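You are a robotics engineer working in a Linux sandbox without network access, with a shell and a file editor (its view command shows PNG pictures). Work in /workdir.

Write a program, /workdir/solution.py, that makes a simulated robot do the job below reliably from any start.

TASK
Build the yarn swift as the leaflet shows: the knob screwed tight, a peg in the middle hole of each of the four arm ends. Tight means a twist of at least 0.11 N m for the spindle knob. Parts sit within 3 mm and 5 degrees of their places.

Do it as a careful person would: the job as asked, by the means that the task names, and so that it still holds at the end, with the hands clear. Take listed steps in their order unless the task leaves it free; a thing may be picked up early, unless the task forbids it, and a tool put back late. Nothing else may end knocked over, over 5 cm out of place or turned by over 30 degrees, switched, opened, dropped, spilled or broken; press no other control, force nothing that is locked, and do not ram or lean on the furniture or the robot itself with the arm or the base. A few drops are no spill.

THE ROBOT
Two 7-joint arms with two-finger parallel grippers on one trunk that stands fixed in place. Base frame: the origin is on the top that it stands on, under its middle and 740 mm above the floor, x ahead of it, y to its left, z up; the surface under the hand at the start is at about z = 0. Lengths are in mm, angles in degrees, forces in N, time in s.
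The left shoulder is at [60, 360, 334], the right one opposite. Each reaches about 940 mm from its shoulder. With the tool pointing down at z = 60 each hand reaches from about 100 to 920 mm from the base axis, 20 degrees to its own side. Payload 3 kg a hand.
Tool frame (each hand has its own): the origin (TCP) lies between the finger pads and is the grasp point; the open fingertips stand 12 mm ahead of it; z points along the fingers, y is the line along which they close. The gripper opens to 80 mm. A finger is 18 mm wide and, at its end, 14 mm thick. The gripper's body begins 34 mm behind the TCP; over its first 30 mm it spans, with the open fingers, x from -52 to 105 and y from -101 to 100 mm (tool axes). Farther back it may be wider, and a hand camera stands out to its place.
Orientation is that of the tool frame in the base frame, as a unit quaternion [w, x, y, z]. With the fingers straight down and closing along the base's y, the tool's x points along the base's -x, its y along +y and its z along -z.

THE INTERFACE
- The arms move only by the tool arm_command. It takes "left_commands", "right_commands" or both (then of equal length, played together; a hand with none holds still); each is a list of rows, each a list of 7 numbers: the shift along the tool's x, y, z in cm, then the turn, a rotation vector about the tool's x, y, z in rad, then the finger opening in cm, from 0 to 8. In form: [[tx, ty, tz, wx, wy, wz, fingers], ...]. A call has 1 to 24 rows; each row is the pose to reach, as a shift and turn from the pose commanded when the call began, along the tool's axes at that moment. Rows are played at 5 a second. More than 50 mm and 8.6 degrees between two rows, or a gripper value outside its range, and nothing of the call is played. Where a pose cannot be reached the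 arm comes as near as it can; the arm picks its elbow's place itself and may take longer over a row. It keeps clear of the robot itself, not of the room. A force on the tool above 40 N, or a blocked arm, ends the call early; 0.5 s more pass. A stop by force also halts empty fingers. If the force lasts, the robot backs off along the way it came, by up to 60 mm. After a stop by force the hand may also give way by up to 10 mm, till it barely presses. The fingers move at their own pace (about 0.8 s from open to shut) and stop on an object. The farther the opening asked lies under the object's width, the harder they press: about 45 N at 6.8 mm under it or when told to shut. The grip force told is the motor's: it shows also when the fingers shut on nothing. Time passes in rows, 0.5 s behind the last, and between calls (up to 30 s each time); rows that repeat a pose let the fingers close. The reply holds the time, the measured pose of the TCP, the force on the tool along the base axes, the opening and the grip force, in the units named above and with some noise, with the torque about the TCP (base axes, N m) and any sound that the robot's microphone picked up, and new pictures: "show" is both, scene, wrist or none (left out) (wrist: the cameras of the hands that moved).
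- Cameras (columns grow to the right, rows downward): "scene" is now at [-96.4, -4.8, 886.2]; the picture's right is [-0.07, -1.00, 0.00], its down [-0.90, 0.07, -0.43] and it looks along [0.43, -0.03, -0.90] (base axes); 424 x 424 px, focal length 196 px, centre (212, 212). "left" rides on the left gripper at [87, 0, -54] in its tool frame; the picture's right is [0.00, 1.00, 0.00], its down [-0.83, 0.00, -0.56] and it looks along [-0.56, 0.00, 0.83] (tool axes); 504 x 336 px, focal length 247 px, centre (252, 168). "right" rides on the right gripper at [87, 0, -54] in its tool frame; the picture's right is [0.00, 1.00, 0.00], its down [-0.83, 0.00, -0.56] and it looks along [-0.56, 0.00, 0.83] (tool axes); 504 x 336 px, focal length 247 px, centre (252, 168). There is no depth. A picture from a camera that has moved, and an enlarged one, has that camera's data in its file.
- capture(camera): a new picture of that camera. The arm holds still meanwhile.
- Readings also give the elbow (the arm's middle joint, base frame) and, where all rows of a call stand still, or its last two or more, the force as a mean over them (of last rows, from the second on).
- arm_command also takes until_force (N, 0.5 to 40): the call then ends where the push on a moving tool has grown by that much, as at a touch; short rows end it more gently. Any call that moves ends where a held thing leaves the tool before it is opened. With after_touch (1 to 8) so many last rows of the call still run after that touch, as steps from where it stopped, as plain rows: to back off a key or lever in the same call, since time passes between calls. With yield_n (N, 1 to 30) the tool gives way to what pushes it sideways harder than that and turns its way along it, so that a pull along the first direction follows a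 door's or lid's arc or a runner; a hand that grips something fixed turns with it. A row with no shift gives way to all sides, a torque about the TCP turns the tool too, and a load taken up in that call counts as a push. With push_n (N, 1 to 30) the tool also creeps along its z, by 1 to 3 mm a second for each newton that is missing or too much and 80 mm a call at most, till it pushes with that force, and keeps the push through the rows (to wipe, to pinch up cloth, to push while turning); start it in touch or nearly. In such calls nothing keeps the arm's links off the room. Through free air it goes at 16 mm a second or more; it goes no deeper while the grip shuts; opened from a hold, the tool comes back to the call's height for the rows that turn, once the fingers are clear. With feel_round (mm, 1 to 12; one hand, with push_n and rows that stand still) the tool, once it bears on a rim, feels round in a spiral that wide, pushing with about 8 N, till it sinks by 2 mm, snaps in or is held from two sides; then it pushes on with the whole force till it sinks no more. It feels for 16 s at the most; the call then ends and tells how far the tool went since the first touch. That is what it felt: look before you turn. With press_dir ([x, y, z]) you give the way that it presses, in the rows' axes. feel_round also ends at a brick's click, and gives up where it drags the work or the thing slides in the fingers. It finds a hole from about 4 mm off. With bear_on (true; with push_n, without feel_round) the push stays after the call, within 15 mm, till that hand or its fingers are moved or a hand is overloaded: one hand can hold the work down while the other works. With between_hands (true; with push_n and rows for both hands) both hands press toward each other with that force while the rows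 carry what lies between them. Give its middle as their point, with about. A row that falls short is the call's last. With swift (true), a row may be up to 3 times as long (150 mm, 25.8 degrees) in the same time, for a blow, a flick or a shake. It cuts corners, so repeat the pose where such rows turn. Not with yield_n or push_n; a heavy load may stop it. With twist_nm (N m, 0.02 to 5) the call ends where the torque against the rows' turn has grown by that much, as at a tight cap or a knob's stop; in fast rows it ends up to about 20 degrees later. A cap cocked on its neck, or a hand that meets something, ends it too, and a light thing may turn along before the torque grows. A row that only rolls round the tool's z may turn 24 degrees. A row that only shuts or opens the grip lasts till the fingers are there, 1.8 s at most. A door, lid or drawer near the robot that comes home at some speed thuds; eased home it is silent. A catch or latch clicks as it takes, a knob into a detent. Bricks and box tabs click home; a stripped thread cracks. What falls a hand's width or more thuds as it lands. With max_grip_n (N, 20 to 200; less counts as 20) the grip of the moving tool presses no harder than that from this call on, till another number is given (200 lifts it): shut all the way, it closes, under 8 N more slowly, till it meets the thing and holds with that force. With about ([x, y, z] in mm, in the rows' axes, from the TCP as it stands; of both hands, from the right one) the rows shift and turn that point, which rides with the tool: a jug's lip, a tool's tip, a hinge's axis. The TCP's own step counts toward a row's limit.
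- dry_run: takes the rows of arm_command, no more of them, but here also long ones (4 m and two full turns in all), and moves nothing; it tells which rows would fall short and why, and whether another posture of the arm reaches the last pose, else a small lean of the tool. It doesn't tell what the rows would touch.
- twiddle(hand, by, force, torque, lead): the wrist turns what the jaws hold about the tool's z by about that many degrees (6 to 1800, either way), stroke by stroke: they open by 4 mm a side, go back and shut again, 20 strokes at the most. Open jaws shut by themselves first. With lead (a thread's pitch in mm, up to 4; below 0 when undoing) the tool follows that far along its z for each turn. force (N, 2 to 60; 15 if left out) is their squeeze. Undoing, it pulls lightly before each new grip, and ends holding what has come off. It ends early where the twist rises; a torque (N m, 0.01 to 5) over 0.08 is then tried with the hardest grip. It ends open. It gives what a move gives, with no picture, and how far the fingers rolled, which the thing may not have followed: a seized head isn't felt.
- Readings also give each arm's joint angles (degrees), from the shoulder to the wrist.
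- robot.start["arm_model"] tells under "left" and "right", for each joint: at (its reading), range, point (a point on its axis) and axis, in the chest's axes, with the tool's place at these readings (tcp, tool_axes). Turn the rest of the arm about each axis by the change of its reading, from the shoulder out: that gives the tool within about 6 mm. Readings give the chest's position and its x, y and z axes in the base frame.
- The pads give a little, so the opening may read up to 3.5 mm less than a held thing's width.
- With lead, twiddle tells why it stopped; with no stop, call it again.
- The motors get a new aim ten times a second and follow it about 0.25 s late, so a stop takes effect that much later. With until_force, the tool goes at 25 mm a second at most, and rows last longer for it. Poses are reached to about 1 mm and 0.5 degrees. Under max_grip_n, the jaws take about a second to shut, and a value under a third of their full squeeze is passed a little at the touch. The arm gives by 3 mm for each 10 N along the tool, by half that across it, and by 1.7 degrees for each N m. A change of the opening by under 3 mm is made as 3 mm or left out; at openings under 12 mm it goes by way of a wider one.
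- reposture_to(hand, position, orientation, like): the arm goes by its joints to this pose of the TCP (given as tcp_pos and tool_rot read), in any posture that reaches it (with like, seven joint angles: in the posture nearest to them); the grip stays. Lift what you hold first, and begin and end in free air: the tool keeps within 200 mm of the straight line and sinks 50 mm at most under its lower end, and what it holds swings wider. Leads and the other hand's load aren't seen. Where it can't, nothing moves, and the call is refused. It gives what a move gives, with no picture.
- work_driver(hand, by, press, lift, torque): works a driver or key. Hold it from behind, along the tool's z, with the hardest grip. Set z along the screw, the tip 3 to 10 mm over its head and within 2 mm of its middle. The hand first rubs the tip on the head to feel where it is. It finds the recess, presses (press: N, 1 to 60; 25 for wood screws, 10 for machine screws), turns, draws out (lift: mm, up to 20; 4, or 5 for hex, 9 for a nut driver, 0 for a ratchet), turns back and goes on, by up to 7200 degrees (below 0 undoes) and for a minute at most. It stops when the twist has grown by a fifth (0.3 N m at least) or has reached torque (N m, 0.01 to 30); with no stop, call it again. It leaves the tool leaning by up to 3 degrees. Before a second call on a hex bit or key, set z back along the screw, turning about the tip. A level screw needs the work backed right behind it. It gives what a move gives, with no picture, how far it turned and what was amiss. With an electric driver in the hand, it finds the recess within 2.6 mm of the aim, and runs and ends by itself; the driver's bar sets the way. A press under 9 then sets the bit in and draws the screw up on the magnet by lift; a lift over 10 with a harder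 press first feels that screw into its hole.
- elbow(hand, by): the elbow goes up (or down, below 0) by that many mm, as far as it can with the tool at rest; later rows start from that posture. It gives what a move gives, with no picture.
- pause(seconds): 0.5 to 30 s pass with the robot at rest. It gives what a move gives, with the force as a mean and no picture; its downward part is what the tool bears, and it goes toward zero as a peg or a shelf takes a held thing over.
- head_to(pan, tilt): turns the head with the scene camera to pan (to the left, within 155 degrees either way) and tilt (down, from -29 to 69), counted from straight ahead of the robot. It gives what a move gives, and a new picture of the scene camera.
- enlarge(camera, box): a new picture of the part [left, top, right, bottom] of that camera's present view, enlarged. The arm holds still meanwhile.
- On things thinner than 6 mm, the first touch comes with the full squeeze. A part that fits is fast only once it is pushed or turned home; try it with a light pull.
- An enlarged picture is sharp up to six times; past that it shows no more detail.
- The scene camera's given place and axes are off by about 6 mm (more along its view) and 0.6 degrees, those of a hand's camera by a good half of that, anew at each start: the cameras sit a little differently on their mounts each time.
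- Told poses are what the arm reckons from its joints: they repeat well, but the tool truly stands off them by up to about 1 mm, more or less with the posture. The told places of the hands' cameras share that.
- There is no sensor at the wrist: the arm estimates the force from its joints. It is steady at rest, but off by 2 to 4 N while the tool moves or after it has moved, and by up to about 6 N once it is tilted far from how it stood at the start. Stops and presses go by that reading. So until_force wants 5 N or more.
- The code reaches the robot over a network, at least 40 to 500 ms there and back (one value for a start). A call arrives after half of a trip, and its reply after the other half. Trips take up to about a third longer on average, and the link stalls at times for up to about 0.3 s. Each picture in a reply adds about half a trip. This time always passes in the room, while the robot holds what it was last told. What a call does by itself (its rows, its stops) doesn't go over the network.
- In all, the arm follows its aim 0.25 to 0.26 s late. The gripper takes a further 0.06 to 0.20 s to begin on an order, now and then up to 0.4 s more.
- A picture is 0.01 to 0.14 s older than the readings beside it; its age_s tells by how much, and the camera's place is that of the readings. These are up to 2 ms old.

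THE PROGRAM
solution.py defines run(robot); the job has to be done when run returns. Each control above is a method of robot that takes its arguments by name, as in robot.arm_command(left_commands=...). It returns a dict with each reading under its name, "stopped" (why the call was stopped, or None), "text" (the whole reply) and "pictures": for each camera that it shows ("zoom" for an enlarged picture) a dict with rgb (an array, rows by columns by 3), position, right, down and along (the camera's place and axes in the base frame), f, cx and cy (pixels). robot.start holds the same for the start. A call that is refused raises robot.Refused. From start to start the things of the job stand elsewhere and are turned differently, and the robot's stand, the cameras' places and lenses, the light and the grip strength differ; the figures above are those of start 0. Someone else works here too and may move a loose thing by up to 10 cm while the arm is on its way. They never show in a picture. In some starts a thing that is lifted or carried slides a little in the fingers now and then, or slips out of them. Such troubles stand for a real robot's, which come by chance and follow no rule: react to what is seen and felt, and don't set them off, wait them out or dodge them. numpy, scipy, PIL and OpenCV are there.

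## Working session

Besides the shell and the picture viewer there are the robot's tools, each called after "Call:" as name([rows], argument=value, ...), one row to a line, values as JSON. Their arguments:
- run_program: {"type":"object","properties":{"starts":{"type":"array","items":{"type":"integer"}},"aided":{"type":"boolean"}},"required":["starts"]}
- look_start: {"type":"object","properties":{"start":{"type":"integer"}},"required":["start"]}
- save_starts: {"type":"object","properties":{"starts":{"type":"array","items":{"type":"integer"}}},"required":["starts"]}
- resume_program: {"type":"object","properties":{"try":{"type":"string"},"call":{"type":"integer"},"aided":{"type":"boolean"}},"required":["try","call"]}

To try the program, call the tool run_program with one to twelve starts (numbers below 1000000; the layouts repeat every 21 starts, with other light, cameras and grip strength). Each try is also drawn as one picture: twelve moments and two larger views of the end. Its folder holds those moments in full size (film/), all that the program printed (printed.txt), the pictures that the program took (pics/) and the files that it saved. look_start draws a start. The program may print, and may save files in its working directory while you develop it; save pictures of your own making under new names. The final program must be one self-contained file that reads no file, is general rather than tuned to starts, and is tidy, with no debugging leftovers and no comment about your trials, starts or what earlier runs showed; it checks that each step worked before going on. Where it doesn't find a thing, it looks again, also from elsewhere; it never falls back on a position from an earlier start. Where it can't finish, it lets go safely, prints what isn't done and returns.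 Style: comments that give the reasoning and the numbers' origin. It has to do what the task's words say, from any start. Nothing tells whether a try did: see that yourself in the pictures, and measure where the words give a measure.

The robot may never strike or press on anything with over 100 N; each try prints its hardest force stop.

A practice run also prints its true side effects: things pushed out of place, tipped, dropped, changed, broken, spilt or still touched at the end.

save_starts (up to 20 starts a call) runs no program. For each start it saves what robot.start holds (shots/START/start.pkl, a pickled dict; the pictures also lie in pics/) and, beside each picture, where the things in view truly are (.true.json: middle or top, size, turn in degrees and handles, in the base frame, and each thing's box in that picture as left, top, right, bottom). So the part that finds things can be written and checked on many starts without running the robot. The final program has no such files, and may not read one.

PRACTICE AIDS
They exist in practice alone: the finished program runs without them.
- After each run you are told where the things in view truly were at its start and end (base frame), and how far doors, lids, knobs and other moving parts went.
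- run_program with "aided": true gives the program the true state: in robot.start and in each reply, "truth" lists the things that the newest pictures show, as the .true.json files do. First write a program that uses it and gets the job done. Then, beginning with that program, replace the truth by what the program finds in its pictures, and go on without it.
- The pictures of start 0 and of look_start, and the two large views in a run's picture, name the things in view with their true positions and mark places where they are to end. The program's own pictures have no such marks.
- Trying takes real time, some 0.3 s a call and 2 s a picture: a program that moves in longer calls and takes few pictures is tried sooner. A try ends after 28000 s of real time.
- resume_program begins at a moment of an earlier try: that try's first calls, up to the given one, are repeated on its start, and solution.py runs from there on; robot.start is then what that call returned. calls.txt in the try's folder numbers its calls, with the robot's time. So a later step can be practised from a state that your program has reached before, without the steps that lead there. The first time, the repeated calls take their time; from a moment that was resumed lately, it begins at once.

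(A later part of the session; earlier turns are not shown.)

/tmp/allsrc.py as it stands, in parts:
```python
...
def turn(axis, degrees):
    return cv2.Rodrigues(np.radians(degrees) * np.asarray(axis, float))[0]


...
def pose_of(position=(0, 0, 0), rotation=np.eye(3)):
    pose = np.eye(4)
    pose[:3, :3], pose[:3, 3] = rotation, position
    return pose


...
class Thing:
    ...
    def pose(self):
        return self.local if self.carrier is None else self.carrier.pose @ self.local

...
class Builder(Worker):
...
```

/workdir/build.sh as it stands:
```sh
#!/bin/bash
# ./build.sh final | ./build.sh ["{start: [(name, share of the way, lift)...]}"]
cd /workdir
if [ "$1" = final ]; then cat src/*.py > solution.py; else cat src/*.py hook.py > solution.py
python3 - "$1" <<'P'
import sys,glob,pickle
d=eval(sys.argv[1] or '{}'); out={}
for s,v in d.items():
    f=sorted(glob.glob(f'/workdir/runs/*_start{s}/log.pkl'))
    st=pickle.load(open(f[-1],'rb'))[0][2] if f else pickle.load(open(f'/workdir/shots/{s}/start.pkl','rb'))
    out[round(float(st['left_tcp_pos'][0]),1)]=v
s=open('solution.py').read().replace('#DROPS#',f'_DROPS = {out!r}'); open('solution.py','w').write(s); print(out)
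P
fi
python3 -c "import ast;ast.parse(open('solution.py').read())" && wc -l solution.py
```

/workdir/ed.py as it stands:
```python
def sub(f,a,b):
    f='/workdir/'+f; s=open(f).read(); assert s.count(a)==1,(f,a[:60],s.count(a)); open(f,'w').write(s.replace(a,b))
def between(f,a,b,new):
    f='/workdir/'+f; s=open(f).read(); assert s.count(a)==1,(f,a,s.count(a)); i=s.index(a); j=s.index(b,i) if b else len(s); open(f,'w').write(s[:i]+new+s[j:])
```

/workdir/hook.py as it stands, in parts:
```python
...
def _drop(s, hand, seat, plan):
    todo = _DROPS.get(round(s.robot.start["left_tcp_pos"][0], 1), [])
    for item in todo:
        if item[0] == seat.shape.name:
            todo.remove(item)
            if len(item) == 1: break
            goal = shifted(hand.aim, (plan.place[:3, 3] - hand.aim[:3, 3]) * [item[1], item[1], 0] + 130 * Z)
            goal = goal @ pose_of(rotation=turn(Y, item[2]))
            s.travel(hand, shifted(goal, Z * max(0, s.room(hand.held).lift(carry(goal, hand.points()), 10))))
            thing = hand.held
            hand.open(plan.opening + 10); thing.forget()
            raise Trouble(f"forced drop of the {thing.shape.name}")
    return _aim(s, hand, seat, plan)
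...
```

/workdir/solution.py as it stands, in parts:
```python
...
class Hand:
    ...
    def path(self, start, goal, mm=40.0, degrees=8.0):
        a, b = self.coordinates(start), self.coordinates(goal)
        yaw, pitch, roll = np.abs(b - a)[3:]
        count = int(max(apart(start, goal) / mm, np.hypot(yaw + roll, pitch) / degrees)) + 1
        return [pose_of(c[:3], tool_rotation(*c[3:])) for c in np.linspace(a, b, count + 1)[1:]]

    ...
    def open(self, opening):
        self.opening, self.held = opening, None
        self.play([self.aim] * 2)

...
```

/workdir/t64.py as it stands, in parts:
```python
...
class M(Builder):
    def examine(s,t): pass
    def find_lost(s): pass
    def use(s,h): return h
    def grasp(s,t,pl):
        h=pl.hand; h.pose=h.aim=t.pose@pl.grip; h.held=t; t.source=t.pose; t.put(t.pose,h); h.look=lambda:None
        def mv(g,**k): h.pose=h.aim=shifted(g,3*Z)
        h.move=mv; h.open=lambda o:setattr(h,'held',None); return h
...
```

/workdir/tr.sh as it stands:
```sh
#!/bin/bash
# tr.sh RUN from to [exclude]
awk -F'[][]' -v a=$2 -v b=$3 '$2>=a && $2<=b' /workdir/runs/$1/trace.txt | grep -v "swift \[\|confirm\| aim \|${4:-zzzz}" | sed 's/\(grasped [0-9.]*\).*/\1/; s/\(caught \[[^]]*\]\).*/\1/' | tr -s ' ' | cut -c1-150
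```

```bash
cd /workdir && python3 - <<'E'
from ed import *
sub('t64.py','''    def find_lost(s): pass
''','''    def find_lost(s): pass
    def confirm(s,h,t): s.acts.append('tip'); h.reach_down=lambda t:None; h.play=lambda *a,**k:None
    def is_roofed(s,*a): return False if os.environ.get('OLD') else Builder.is_roofed(s,*a)
''')
sub('t64.py','''        h=pl.hand; h.pose''','''        if Builder.is_roofed(s,t): s.acts.append('HOOK')
        h=pl.hand; h.pose''')
E
(OLD=1 timeout 200 python3 t64.py 5 14 "(7,)" > /tmp/o0 2>&1 & timeout 200 python3 t64.py 6 6 "(0,3,4,5,6)" > /tmp/o1 2>&1; wait); cat /tmp/o0 /tmp/o1 | cut -c1-190
```

```text
ok   7 7 peg [ 109. -110.   -2.] r 155 tilt 90 ['swing', 'aside peg'] 16s 
ok   7 8 peg [  83. -213.   -2.] r 229 tilt 90 ['swing', 'carry 120', 'aside peg'] 11s 
ok   7 7 peg [ 98. -62.  -2.] r 116 tilt 90 ['HOOK', 'aside peg'] 13s 
ok   7 9 peg [  61. -149.   -2.] r 161 tilt 90 ['HOOK'] 1s 
ok   7 0 peg [ 100. -209.   -2.] r 232 tilt 90 ['swing', 'carry 100', 'aside peg'] 12s 
ok   7 1 peg [ 101. -141.   -2.] r 174 tilt 90 ['HOOK'] 1s 
ok   7 4 peg [  92. -137.   -2.] r 165 tilt 90 ['HOOK', 'aside peg'] 16s 
ok   7 2 peg [ 73. -74.  -2.] r 104 tilt 90 ['swing', 'aside peg'] 24s 
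ok   7 9 peg [  91. -201.   -2.] r 221 tilt 90 ['swing', 'carry 120', 'aside peg'] 10s 
ok   7 2 peg [ 21. 161.  -2.] r 163 tilt 90 [] 1s 
ok   7 5 peg [-57. 229.  -2.] r 236 tilt 90 ['swing', 'carry 160', 'aside peg'] 16s 
ok   7 2 peg [ 70. -94.  -2.] r 117 tilt 90 ['swing', 'aside peg'] 15s 
ok   7 5 peg [ 52. 216.  -2.] r 222 tilt 90 ['swing', 'carry 280', 'aside peg'] 14s 
ok   7 9 peg [-73. 215.  -2.] r 227 tilt 90 ['swing', 'carry 140', 'aside peg'] 17s 
ok   0 5 cross foot [-125. -140.    6.] r 187 tilt 90 ['tip'] 4s 
ok   0 5 cross foot [ -91. -121.    6.] r 151 tilt 90 ['tip'] 5s 
FAIL 0 7 cross foot [ -54. -111.    6.] r 123 tilt 90 ['aside spacer', 'aside washer', 'aside washer', 'aside arm', 'aside spacer', 'aside washer', 'aside spacer'] 137s the cross foot is hem
ok   0 9 cross foot [ -65. -122.    6.] r 138 tilt 90 ['aside washer', 'tip'] 6s 
ok   0 7 cross foot [-101. -140.    6.] r 173 tilt 90 ['tip'] 4s 
ok   0 8 cross foot [ -25. -197.    6.] r 198 tilt 90 ['tip'] 4s 
ok   3 8 arm [  46. -209.    3.] r 214 tilt 90 ['tip'] 4s 
ok   3 2 arm [  60. -149.    3.] r 161 tilt 90 ['tip'] 5s 
ok   3 0 arm [  90. -164.    3.] r 187 tilt 90 ['tip'] 3s 
ok   3 0 arm [  71. -104.    3.] r 126 tilt 90 ['aside arm', 'aside washer', 'aside washer', 'aside spacer', 'aside cross foot', 'tip'] 15s 
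ok   3 5 arm [  96. -130.    3.] r 162 tilt 90 ['tip'] 2s 
ok   3 5 arm [  82. -136.    3.] r 159 tilt 90 ['tip'] 2s 
ok   4 1 arm [114. 150.   3.] r 188 tilt 90 ['tip'] 2s 
ok   4 2 arm [ 81. 165.   3.] r 184 tilt 90 ['tip'] 1s 
ok   4 4 arm [ 92. 168.   3.] r 192 tilt 90 ['tip'] 2s 
ok   4 4 arm [ 59. 160.   3.] r 170 tilt 90 ['tip'] 2s 
```

```bash
cd /workdir && python3 - <<'E'
from ed import *
sub('hook.py','''turn(Y, item[2]))
''','''turn(Y, item[2]))
            if len(item) > 3: goal = pose_of(goal[:3, 3] - 90 * Z, turn(hand.held.pose[:3, 0], item[3]) @ goal[:3, :3])
''')
E
./build.sh "{22:[('cross foot',0.0,0,62),('peg',0.45,25)],25:[('arm',),('arm',0.1,0,62),('peg',),('peg',0.55,30)],28:[('arm',0.0,0,-62),('washer',),('washer',0.6,0)]}"
```

```text
{569.5: [('cross foot', 0.0, 0, 62), ('peg', 0.45, 25)], 581.6: [('arm',), ('arm', 0.1, 0, 62), ('peg',), ('peg', 0.55, 30)], 530.9: [('arm', 0.0, 0, -62), ('washer',), ('washer', 0.6, 0)]}
2483 solution.py
```

Call:
run_program(starts=[22,25,28])

```text
start 22: the program ran to its end; ended at 1612 s after 996 calls; force stops 0; side effects: none; picture: runs/055_start22/film.png
truly, at the start (base frame, mm): cross foot middle [410.0, -365.0, 22.0], turned 90.0 degrees; swift spacer middle [515.0, -280.0, 31.0], turned 90.0 degrees; swift arm middle [651.0, -310.0, 20.0], turned 75.0 degrees; nylon washer middle [515.0, -360.0, 15.0], turned 90.0 degrees; swift arm middle [620.0, 166.0, 20.0], turned 90.0 degrees; nylon washer middle [377.0, -107.0, 15.0], turned 89.0 degrees; yarn peg middle [415.0, 120.0, 66.0], turned 90.0 degrees; yarn peg middle [415.0, 178.0, 66.0], turned 90.0 degrees; yarn peg middle [415.0, 236.0, 66.0], turned 90.0 degrees; yarn peg middle [415.0, 294.0, 66.0], turned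 90.0 degrees; spindle knob middle [353.0, 222.0, 12.0], turned -62.0 degrees; swift foot with spindle middle [515.0, -70.0, 67.0], turned 90.0 degrees; grey project board middle [515.0, -70.0, 16.0], turned 90.0 degrees; orange t-shirt middle [339.0, 519.0, 31.0], its own corners (two of the hem, then the upper outer ends) [[327.0, 551.0, 9.0], [320.0, 525.0, 1.0], [252.0, 461.0, 1.0], [438.0, 546.0, 2.0]], the middle of its top edge [355.0, 475.0, 2.0], 22% lying open
truly, at the end (base frame, mm): cross foot middle [515.0, -70.0, 22.0], turned 180.0 degrees; swift spacer middle [515.0, -70.0, 53.0], turned 60.0 degrees; swift arm middle [515.0, -71.0, 90.0], turned -44.0 degrees; nylon washer middle [515.0, -71.0, 103.0], turned 150.0 degrees; swift arm middle [515.0, -71.0, 90.0], turned 45.0 degrees; yarn peg middle [403.0, 36.0, 133.0], turned 12.0 degrees; yarn peg middle [627.0, -178.0, 133.0], turned 46.0 degrees; yarn peg middle [405.0, -180.0, 133.0], turned -15.0 degrees; yarn peg middle [625.0, 38.0, 133.0], turned -15.0 degrees; spindle knob middle [515.0, -71.0, 119.0], turned 0.0 degrees; orange t-shirt middle [339.0, 519.0, 31.0], its own corners (two of the hem, then the upper outer ends) [[327.0, 551.0, 9.0], [320.0, 525.0, 1.0], [252.0, 461.0, 1.0], [438.0, 546.0, 2.0]], the middle of its top edge [355.0, 475.0, 2.0], 22% lying open
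[72] Once more: the knob is not where it was.
[93] Once more: forced drop of the cross foot.
[617] The knob holds against 0.31 N m.
[682] Once more: forced drop of the peg.
[915] Once more: the peg could not be taken as it lay.
[996] The swift is built.
calls 996 cpu 156

start 25: the program ran to its end; ended at 1521 s after 933 calls; force stops 0; side effects: none; picture: runs/055_start25/film.png
truly, at the start (base frame, mm): cross foot middle [410.0, -315.0, 22.0], turned 90.0 degrees; swift spacer middle [515.0, -230.0, 31.0], turned 90.0 degrees; swift arm middle [627.0, -354.0, 20.0], turned 76.0 degrees; nylon washer middle [515.0, -310.0, 15.0], turned 90.0 degrees; swift arm middle [620.0, 216.0, 20.0], turned 90.0 degrees; nylon washer middle [324.0, 156.0, 4.0], turned 0.0 degrees; yarn peg middle [415.0, 344.0, 66.0], turned 90.0 degrees; spindle knob middle [515.0, 280.0, 22.0], turned 90.0 degrees; swift foot with spindle middle [515.0, -20.0, 67.0], turned 90.0 degrees; grey project board middle [515.0, -20.0, 16.0], turned 90.0 degrees
truly, at the end (base frame, mm): cross foot middle [514.0, -20.0, 22.0], turned -180.0 degrees; swift spacer middle [515.0, -19.0, 53.0], turned 29.0 degrees; swift arm middle [515.0, -19.0, 90.0], turned 133.0 degrees; nylon washer middle [515.0, -19.0, 103.0], turned 150.0 degrees; swift arm middle [515.0, -19.0, 90.0], turned 45.0 degrees; yarn peg middle [408.0, 94.0, 133.0], turned -21.0 degrees; yarn peg middle [405.0, -128.0, 133.0], turned 14.0 degrees; yarn peg middle [625.0, 90.0, 133.0], turned -13.0 degrees; spindle knob middle [515.0, -19.0, 119.0], turned 60.0 degrees; orange t-shirt middle [338.0, 569.0, 31.0], its own corners (two of the hem, then the upper outer ends) [[327.0, 601.0,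 9.0], [320.0, 575.0, 1.0], [252.0, 511.0, 1.0], [438.0, 597.0, 2.0]], the middle of its top edge [355.0, 526.0, 2.0], 22% lying open
[285] Once more: the left arm has run into its limits.
[546] The knob holds against 0.45 N m.
[631] Once more: forced drop of the peg.
[862] Once more: the peg could not be taken as it lay.
[933] The swift is built.
calls 933 cpu 135

start 28: the program ran to its end; ended at 1212 s after 798 calls; force stops 0; side effects: none; picture: runs/055_start28/film.png
truly, at the start (base frame, mm): cross foot middle [410.0, -315.0, 22.0], turned 90.0 degrees; swift spacer middle [515.0, -230.0, 31.0], turned 90.0 degrees; swift arm middle [573.0, -312.0, 20.0], turned 87.0 degrees; nylon washer middle [515.0, -310.0, 15.0], turned 90.0 degrees; swift arm middle [620.0, 216.0, 20.0], turned 90.0 degrees; nylon washer middle [374.0, 68.0, 15.0], turned -98.0 degrees; yarn peg middle [415.0, 170.0, 66.0], turned 90.0 degrees; yarn peg middle [415.0, 228.0, 66.0], turned 90.0 degrees; yarn peg middle [415.0, 286.0, 66.0], turned 90.0 degrees; yarn peg middle [415.0, 344.0, 66.0], turned 90.0 degrees; spindle knob middle [481.0, 288.0, 22.0], turned -122.0 degrees; swift foot with spindle middle [515.0, -20.0, 67.0], turned 90.0 degrees; grey project board middle [515.0, -20.0, 16.0], turned 90.0 degrees
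truly, at the end (base frame, mm): cross foot middle [515.0, -20.0, 22.0], turned -179.0 degrees; swift spacer middle [515.0, -20.0, 53.0], turned -180.0 degrees; swift arm middle [516.0, -20.0, 90.0], turned 136.0 degrees; nylon washer middle [515.0, -20.0, 103.0], turned -90.0 degrees; swift arm middle [515.0, -20.0, 90.0], turned 46.0 degrees; yarn peg middle [627.0, -127.0, 133.0], turned 48.0 degrees; yarn peg middle [407.0, -131.0, 133.0], turned 16.0 degrees; yarn peg middle [624.0, 91.0, 133.0], turned 46.0 degrees; yarn peg middle [404.0, 88.0, 133.0], turned 45.0 degrees; spindle knob middle [515.0, -20.0, 119.0], turned 174.0 degrees; orange t-shirt middle [339.0, 569.0, 31.0], its own corners (two of the hem, then the upper outer ends) [[327.0, 601.0, 9.0], [320.0, 575.0, 1.0], [252.0, 511.0, 1.0], [438.0, 596.0, 2.0]], the middle of its top edge [355.0, 525.0, 2.0], 22% lying open
[237] Once more: forced drop of the arm.
[365] Once more: forced drop of the washer.
[389] Once more: the left arm has run into its limits.
[606] The knob holds against 0.30 N m.
[798] The swift is built.
calls 798 cpu 116
```

```bash
cd /workdir; grep -h "tip \|carried" runs/055_start*/trace.txt | cut -c1-170 | tr -s ' '; echo; ./tr.sh 055_start28 360 410; echo; ./tr.sh 055_start25 275 300; ./build.sh final; awk 'length>120' solution.py; python3 -m pyflakes solution.py; diff final_049.py solution.py; ls -l --time-style=full-iso runs/055_start*/film.png; python3 -c "
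from PIL import Image
import glob,os
fs=sorted(glob.glob('runs/055_start25/pics/*.png'),key=lambda f:int(os.path.basename(f).split('_')[0]))[-4:]
W=Image.new('RGB',(1008,672))
for i,f in enumerate(fs): W.paste(Image.open(f).resize((504,336)),((i%2)*504,(i//2)*336))
W.save('/tmp/p183.png')
"
```

```text
[639] carried [515.9 -70.5 22. ] yaw 81.3 tilt 0.0 -> [515.9 -71.3 22. ] yaw 90.1 tilt 0.0 goal [515.5 -70.6 22. ] yaw 90.0 tilt 0.0
[820] tip False [447.6 60.7 19.5] yaw -170.1 tilt 90.0 -> [447.6 60.7 19.5] yaw -170.1 tilt 90.0
[843] tip False [447.5 61.3 19.5] yaw -170.2 tilt 90.0 -> [447.5 61.3 19.5] yaw -170.2 tilt 90.0
[861] carried [515.9 -71.7 22. ] yaw 90.2 tilt 0.0 -> [ 515.4 -150.6 22. ] yaw 90.2 tilt 0.0 goal [ 515.4 -150.6 22. ] yaw 90.0 tilt 0.0
[868] tip False [447.9 61.5 19.5] yaw -171.0 tilt 90.0 -> [447.9 61.5 19.5] yaw -171.0 tilt 90.0
[974] carried [ 516.7 -151.8 22. ] yaw 90.1 tilt 0.0 -> [515.3 -70.7 22. ] yaw 89.8 tilt 0.0 goal [515.5 -70.6 22. ] yaw 90.0 tilt 0.0
[568] carried [516. -18.7 22. ] yaw 84.8 tilt 0.0 -> [515.8 -19.4 22. ] yaw 90.0 tilt 0.0 goal [515.2 -19.7 22. ] yaw 89.9 tilt 0.0
[719] tip False [464.9 27.7 25.8] yaw 46.2 tilt 77.0 -> [464.9 27.7 25.8] yaw 46.2 tilt 77.0
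[745] tip False [466.2 28.6 30.1] yaw 16.2 tilt 74.2 -> [466.2 28.6 30.1] yaw 16.2 tilt 74.2
[760] carried [516.4 -19.6 22. ] yaw 89.7 tilt 0.0 -> [ 514.7 -199.3 22. ] yaw 90.0 tilt 0.0 goal [ 515. -199.7 22. ] yaw 89.9 tilt 0.0
[767] tip False [451. 25.5 19.7] yaw 60.3 tilt 89.7 -> [451. 25.5 19.7] yaw 60.3 tilt 89.7
[817] tip False [451. 25.5 20.6] yaw 60.1 tilt 89.4 -> [451. 25.5 20.6] yaw 60.1 tilt 89.4
[910] carried [ 513.9 -199.3 22. ] yaw 90.1 tilt 0.0 -> [515.3 -19.9 22. ] yaw 89.8 tilt 0.0 goal [515.2 -19.7 22. ] yaw 89.9 tilt 0.0
[625] carried [518.4 -18.5 22. ] yaw 83.5 tilt 0.0 -> [514.5 -19.7 22. ] yaw 90.1 tilt 0.0 goal [514.5 -19.7 22. ] yaw 89.9 tilt 0.0

[361] grasped 36.0
[365] Once more: forced drop of the washer.
[369] seek washer None
[375] survey lost: []
[382] examine washer [ 514.2 -136.2 37. ] yaw -0.0 tilt 0.2 moved [-2. 1.7 0.2] lost []
[388] plan left cost 31.5 open 50 pick [ 514.2 -140.2 49.2 -90.2 40. 0.2] place [ 511.9 -22.8 115.2 -120.2 40. 0. ]
[389] Once more: the left arm has run into its limits.
[398] examine washer [ 514.2 -136.1 36.4] yaw -0.1 tilt 0.1 moved [ 0. 0. -0.6] lost []
[403] plan right cost 20.6 open 50 pick [ 514.3 -140.1 48.4 -90.2 48. 0.2] place [514. -15.4 114.9 89.8 48. -0. ]

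[282] grasped 27.7
[285] Once more: the left arm has run into its limits.
[292] put down arm [610.6 260.4 20. ] yaw 89.9 tilt 179.9
[297] examine arm [610.6 261. 20. ] yaw 89.9 tilt 180.0 moved [ 0. 0.6 -0. ] lost []
[299] plan left cost 5.4 open 40 pick [610.6 229. 28.2 -90.1 18. -0. ] place [ 492.1 -41.6 98.2 -135.5 18. -0. ]
2383 solution.py
1048a1049,1053
>         if thorough and shape in (FOOT, ARM):      # only the notch tells a bar from itself turned over
>             poses = [refine(pictures, shape, pose @ pose_of(rotation=roll), deviations((4, 4, 2), 2), others)
>                      for roll in (UPRIGHT, FLIPPED)]
>             if likeliest(pictures, shape, poses, others) is poses[1]:
>                 pose = poses[1]
1409a1415,1432
> def pushes_on(bar, face):
>     """The ways to tip a bar off its narrow side so that a face comes up: cost, tool poses, and the
>     bar's pose afterwards. The open fingers push that face round its far lower edge. They rub up it
>     meanwhile, from 13 to 4 mm under its top, so that their friction lifts it and it does not slide.
>     It goes by itself once it leans by 33 degrees; they follow it to 55."""
>     _, tall, thick = bar.shape.skin[:, :3].max(axis=0)
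>     top = bar.pose[:3, 1] * np.sign(bar.pose[2, 1])
>     edge = pose_of(bar.position - thick * face - tall * top, np.column_stack([np.cross(top, face), -face, top]))
>     to_flat = angle_between(face, Z)
>     tipped = edge @ pose_of(rotation=turn(X, -to_flat)) @ inverse(edge) @ bar.pose
>     way = [turn(X, -part * (to_flat - 35)) @ (0, -2 * thick, 2 * tall - 13 + 9 * part) for part in steps(0, 1, 0.06)]
>     for along, yaw, lean in itertools.product((0, 60, -60), (90, -90), (0, 25)):
>         tilt = turn(X, lean + 90 - to_flat)
>         offset = along * X - tilt @ (9 * Y - 12 * Z)      # of the TCP from the fingertips' leading edge
>         tools = [edge @ pose_of(point + offset, tilt @ tool_rotation(yaw)) for point in (way[0] - 10 * Y, *way)]
>         yield abs(along) / 6, tools, tipped
> 
> 
1760a1784,1802
>     def tip_over(self, bar, goal):
>         """Lay a bar that has landed on its narrow side flat, the same way up as at its goal, and tell
>         whether there was a way. A grip cannot do that: one finger would end up under it."""
>         if bar.shape not in (FOOT, ARM) or abs(bar.pose[2, 2]) > 0.5:
>             return False
>         room, opening = self.room(bar), 50      # a finger on each side of the notch
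>         ways = [(cost + max(room.crowding(carry(tool, hand_points(opening))) for tool in tools)
>                  + hand.effort(tools[0], room), hand, tools, tipped)
>                 for cost, tools, tipped in pushes_on(bar, bar.pose[:3, 2] * np.sign(goal[2, 2])) for hand in self.hands]
>         cost, hand, tools, tipped = min(ways, key=first)
>         if cost < np.inf:
>             self.travel(self.use(hand), shifted(tools[0], 45 * Z), opening)
>             self.confirm(hand, bar)
>             hand.reach_down(tools[0])
>             hand.play(tools, until_force=10)
>             bar.put(tipped)
>             self.bench.mirages.clear()
>         return cost < np.inf
> 
1884a1927,1937
>     def is_roofed(self, part, angle=0):
>         """Whether a part reaches under the arms, or to within 6 mm of that, once they are turned by an
>         angle. Lifting it would hook the whole swift."""
>         points = carry(swung(part.pose, self.bench.base.position, -angle), part.shape.skin[:, :3])
>         points = points[points[:, 2] < self.wheel.position[2] - 12]
>         return any(np.all(np.abs(carry(inverse(arm.pose), points)[:, :2]) < (206, 20), axis=1).any()
>                    for arm in self.mounted(ARM))
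> 
>     def plan(self, thing, *arguments):
>         return None if self.is_roofed(thing) else super().plan(thing, *arguments)
> 
1889c1942
<             wrong = seat.shape is ARM and part.pose[2, 2] * seat.pose[2, 2] < 0.5
---
>             quarter_turns = round(1 - part.pose[2, 2] * seat.pose[2, 2]) if seat.shape is ARM else 0
1891c1944
<             return wrong or hemmed, apart(part.pose, self.bench.base.pose)
---
>             return quarter_turns, hemmed, apart(part.pose, self.bench.base.pose)
1913,1914c1966,1967
<         """A part that cannot be taken to its seat as it lies is moved to where it can be gripped
<         afresh. If it is hemmed in, what is round it has to give way first."""
---
>         """A part that cannot be taken to its seat as it lies is tipped, or moved to where it can be
>         gripped afresh. If it is hemmed in, what is round it has to give way first."""
1922c1975
<         while not self.put_aside(part, self.planned(part), cost_of):
---
>         while not (self.tip_over(part, seat.pose) or self.put_aside(part, self.planned(part), cost_of)):
1933a1987,1990
>         def merit(angle):
>             bare = sum(not self.is_roofed(part, angle + error) for error in (-5, 0, 5))
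>             return bare, abs(wrap(bearing - angle, 180 / len(arms))) - abs(angle) / 10
> 
1935c1992,1993
<         if not arms or apart(part.pose, base.pose) > 320:      # an arm's 200 and the palm's 120
---
>         near = apart(part.pose, base.pose) < 320 or self.is_roofed(part)      # an arm's 200 and the palm's 120
>         if not (arms and near):
1940c1998
<         angle = max(angles, key=lambda a: abs(wrap(bearing - a, 180 / len(arms))) - abs(a) / 10, default=0)
---
>         angle = max(angles, key=merit, default=0)
1959c2017
<         if self.knob.part is None and apart(part.pose, self.bench.base.pose) < 180:
---
>         if self.knob.part is None and (apart(part.pose, self.bench.base.pose) < 180 or self.is_roofed(part)):
-rw-r--r-- 1 agent agent 1297562 1970-01-01 00:00:00.000000000 +0000 runs/055_start22/film.png
-rw-r--r-- 1 agent agent 1293769 1970-01-01 00:00:00.000000000 +0000 runs/055_start25/film.png
-rw-r--r-- 1 agent agent 1322514 1970-01-01 00:00:00.000000000 +0000 runs/055_start28/film.png
python3.13: No module named pyflakes
```

View /tmp/p183.png

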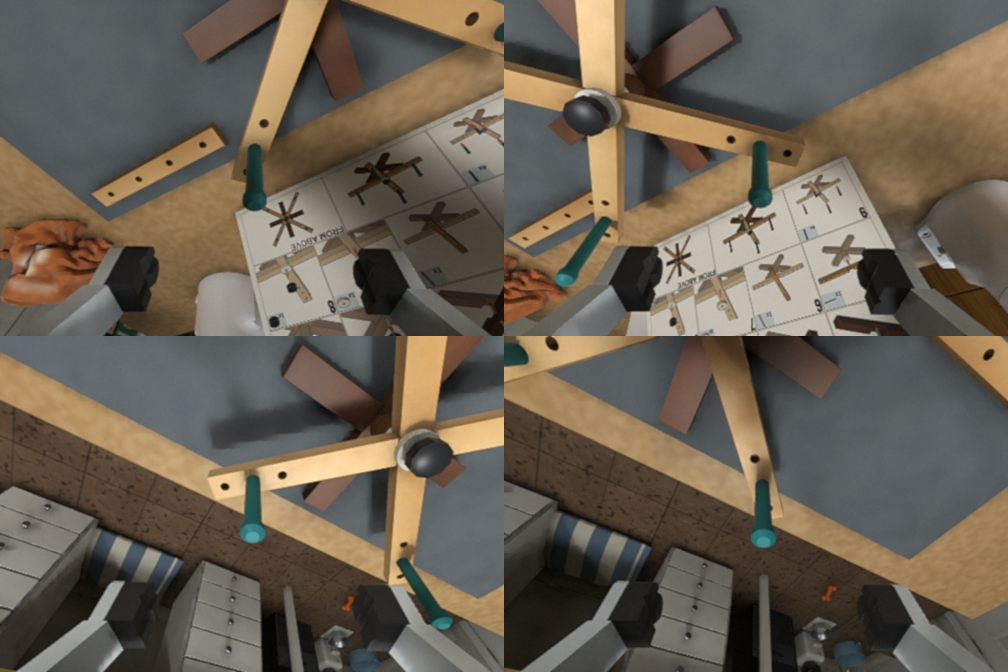

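```bash
cd /workdir && cp solution.py final_056.py && grep -c "_DROPS\|pickle\|open(\"" solution.py; ls -d runs/*_start21[0-9] runs/*_start22[0-9] 2>/dev/null
```

```text
0
```

Call:
run_program(starts=[210,213,215,227])

```text
start 210: the program ran to its end; ended at 1170 s after 797 calls; force stops 0; side effects: none; picture: runs/056_start210/film.png
truly, at the start (base frame, mm): cross foot middle [410.0, -315.0, 22.0], turned 90.0 degrees; swift spacer middle [515.0, -230.0, 31.0], turned 90.0 degrees; swift arm middle [620.0, -256.0, 20.0], turned 90.0 degrees; nylon washer middle [515.0, -310.0, 15.0], turned 90.0 degrees; swift arm middle [620.0, 216.0, 20.0], turned 90.0 degrees; yarn peg middle [415.0, 344.0, 66.0], turned 90.0 degrees; spindle knob middle [515.0, 280.0, 22.0], turned 90.0 degrees; swift foot with spindle middle [515.0, -20.0, 67.0], turned 90.0 degrees; grey project board middle [515.0, -20.0, 16.0], turned 90.0 degrees; orange t-shirt middle [339.0, 569.0, 31.0], its own corners (two of the hem, then the upper outer ends) [[327.0, 601.0, 9.0], [320.0, 575.0, 1.0], [252.0, 511.0, 1.0], [438.0, 596.0, 2.0]], the middle of its top edge [355.0, 525.0, 2.0], 22% lying open
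truly, at the end (base frame, mm): cross foot middle [516.0, -19.0, 22.0], turned -179.0 degrees; swift spacer middle [516.0, -19.0, 53.0], turned 32.0 degrees; swift arm middle [516.0, -20.0, 90.0], turned 137.0 degrees; swift arm middle [516.0, -20.0, 90.0], turned 45.0 degrees; nylon washer middle [516.0, -20.0, 103.0], turned 29.0 degrees; yarn peg middle [628.0, -127.0, 133.0], turned 45.0 degrees; yarn peg middle [625.0, 90.0, 133.0], turned 15.0 degrees; yarn peg middle [403.0, 87.0, 133.0], turned 45.0 degrees; spindle knob middle [516.0, -20.0, 119.0], turned 54.0 degrees; orange t-shirt middle [339.0, 569.0, 31.0], its own corners (two of the hem, then the upper outer ends) [[327.0, 601.0, 9.0], [320.0, 575.0, 1.0], [252.0, 511.0, 1.0], [438.0, 596.0, 2.0]], the middle of its top edge [355.0, 525.0, 2.0], 22% lying open
The knob holds against 0.39 N m.
The swift is built.

start 213: the program ran to its end; ended at 1353 s after 779 calls; force stops 0; side effects: none; picture: runs/056_start213/film.png
truly, at the start (base frame, mm): 
truly, at the end (base frame, mm): cross foot middle [516.0, -20.0, 22.0], turned -180.0 degrees; swift spacer middle [516.0, -20.0, 53.0], turned 152.0 degrees; swift arm middle [516.0, -20.0, 90.0], turned 136.0 degrees; nylon washer middle [516.0, -20.0, 103.0], turned 150.0 degrees; swift arm middle [516.0, -20.0, 90.0], turned 45.0 degrees; yarn peg middle [627.0, -127.0, 133.0], turned 44.0 degrees; yarn peg middle [406.0, -129.0, 133.0], turned 14.0 degrees; yarn peg middle [626.0, 90.0, 133.0], turned 15.0 degrees; yarn peg middle [404.0, 88.0, 133.0], turned 45.0 degrees; spindle knob middle [516.0, -20.0, 119.0], turned 53.0 degrees; orange t-shirt middle [339.0, 569.0, 31.0], its own corners (two of the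 hem, then the upper outer ends) [[327.0, 601.0, 9.0], [320.0, 575.0, 1.0], [252.0, 511.0, 1.0], [438.0, 596.0, 2.0]], the middle of its top edge [355.0, 525.0, 2.0], 22% lying open
Once more: the arm slipped out of the fingers.
The knob holds against 0.52 N m.
The swift is built.

start 215: the program ran to its end; ended at 1241 s after 709 calls; force stops 0; side effects: none; picture: runs/056_start215/film.png
truly, at the start (base frame, mm): cross foot middle [410.0, -315.0, 22.0], turned 90.0 degrees; swift spacer middle [515.0, -230.0, 31.0], turned 90.0 degrees; swift arm middle [645.0, -274.0, 20.0], turned 80.0 degrees; nylon washer middle [515.0, -310.0, 15.0], turned 90.0 degrees; swift arm middle [620.0, 216.0, 20.0], turned 90.0 degrees; nylon washer middle [319.0, -105.0, 4.0], turned -86.0 degrees; yarn peg middle [415.0, 170.0, 66.0], turned 90.0 degrees; yarn peg middle [415.0, 228.0, 66.0], turned 90.0 degrees; yarn peg middle [415.0, 286.0, 66.0], turned 90.0 degrees; yarn peg middle [415.0, 344.0, 66.0], turned 90.0 degrees; spindle knob middle [515.0, 280.0, 22.0], turned 90.0 degrees; swift foot with spindle middle [515.0, -20.0, 67.0], turned 90.0 degrees; grey project board middle [515.0, -20.0, 16.0], turned 90.0 degrees
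truly, at the end (base frame, mm): cross foot middle [516.0, -20.0, 22.0], turned -179.0 degrees; swift spacer middle [516.0, -20.0, 53.0], turned 30.0 degrees; swift arm middle [516.0, -20.0, 90.0], turned 137.0 degrees; nylon washer middle [516.0, -21.0, 103.0], turned 151.0 degrees; swift arm middle [516.0, -20.0, 90.0], turned 46.0 degrees; yarn peg middle [629.0, -126.0, 133.0], turned 45.0 degrees; yarn peg middle [408.0, -131.0, 133.0], turned 16.0 degrees; yarn peg middle [624.0, 90.0, 133.0], turned 46.0 degrees; yarn peg middle [403.0, 86.0, 133.0], turned 46.0 degrees; spindle knob middle [516.0, -20.0, 119.0], turned 28.0 degrees; orange t-shirt middle [339.0, 569.0, 31.0], its own corners (two of the hem, then the upper outer ends) [[327.0, 601.0, 9.0], [320.0, 575.0, 1.0], [252.0, 511.0, 1.0], [438.0, 596.0, 2.0]], the middle of its top edge [355.0, 525.0, 2.0], 22% lying open
The knob holds against 0.45 N m.
The swift is built.

start 227: the program ran to its end; ended at 1651 s after 880 calls; force stops 0; side effects: none; picture: runs/056_start227/film.png
truly, at the start (base frame, mm): cross foot middle [410.0, -315.0, 22.0], turned 90.0 degrees; swift spacer middle [515.0, -230.0, 31.0], turned 90.0 degrees; swift arm middle [585.0, -207.0, 20.0], turned -93.0 degrees; swift arm middle [620.0, 216.0, 20.0], turned 90.0 degrees; nylon washer middle [349.0, 348.0, 10.0], turned 129.0 degrees; yarn peg middle [415.0, 170.0, 66.0], turned 90.0 degrees; yarn peg middle [415.0, 228.0, 66.0], turned 90.0 degrees; yarn peg middle [415.0, 286.0, 66.0], turned 90.0 degrees; yarn peg middle [415.0, 344.0, 66.0], turned 90.0 degrees; spindle knob middle [470.0, 270.0, 22.0], turned -14.0 degrees; swift foot with spindle middle [515.0, -20.0, 67.0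], turned 90.0 degrees; grey project board middle [515.0, -20.0, 16.0], turned 90.0 degrees; yarn swift leaflet middle [178.0, -27.0, 133.0], turned 93.0 degrees; orange t-shirt middle [339.0, 569.0, 31.0], its own corners (two of the hem, then the upper outer ends) [[327.0, 601.0, 9.0], [320.0, 575.0, 1.0], [252.0, 511.0, 1.0], [438.0, 596.0, 2.0]], the middle of its top edge [355.0, 525.0, 2.0], 22% lying open
truly, at the end (base frame, mm): cross foot middle [515.0, -21.0, 22.0], turned -180.0 degrees; swift spacer middle [516.0, -21.0, 53.0], turned -150.0 degrees; swift arm middle [516.0, -21.0, 90.0], turned -44.0 degrees; swift arm middle [516.0, -21.0, 90.0], turned 45.0 degrees; nylon washer middle [516.0, -21.0, 103.0], turned -166.0 degrees; yarn peg middle [627.0, -128.0, 133.0], turned 46.0 degrees; yarn peg middle [625.0, 89.0, 133.0], turned 14.0 degrees; yarn peg middle [404.0, 87.0, 133.0], turned 45.0 degrees; spindle knob middle [515.0, -21.0, 119.0], turned -144.0 degrees; orange t-shirt middle [339.0, 569.0, 31.0], its own corners (two of the hem, then the upper outer ends) [[327.0, 601.0, 9.0], [320.0, 575.0, 1.0], [252.0, 511.0, 1.0], [438.0, 596.0, 2.0]], the middle of its top edge [355.0, 525.0, 2.0], 22% lying open
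Once more: the spacer does not go on.
Once more: the right arm has run into its limits.
The knob holds against 0.48 N m.
The swift is built.
```

```bash
cd /workdir; cmp solution.py final_056.py && cmp solution.py runs/056_start210/solution.py && echo same; ls -d runs/*_start210 runs/*_start213 runs/*_start215 runs/*_start227; python3 -c "
from PIL import Image
import glob,os
W=Image.new('RGB',(1512,504))
for j,s in enumerate((210,227)):
    fs=sorted(glob.glob(f'runs/056_start{s}/pics/*.png'),key=lambda f:int(os.path.basename(f).split('_')[0]))[-4:]
    for i,f in enumerate(fs): W.paste(Image.open(f).resize((378,252)),(i*378,j*252))
W.save('/tmp/p183.png')
"
```

```text
same
runs/056_start210
runs/056_start213
runs/056_start215
runs/056_start227
```

View /tmp/p183.png

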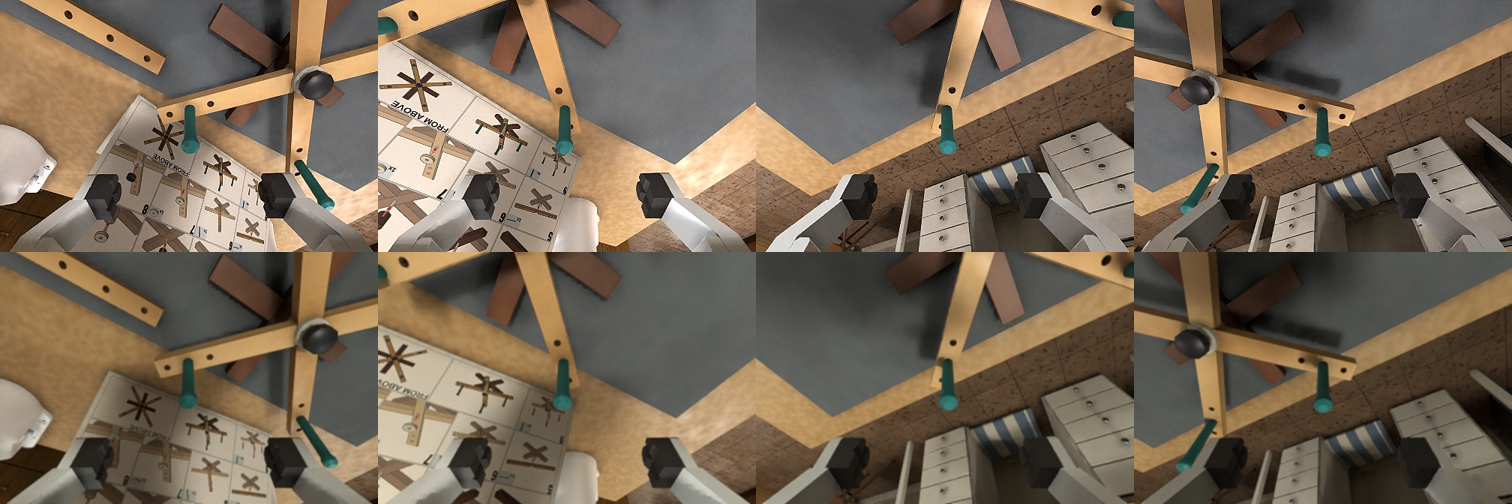

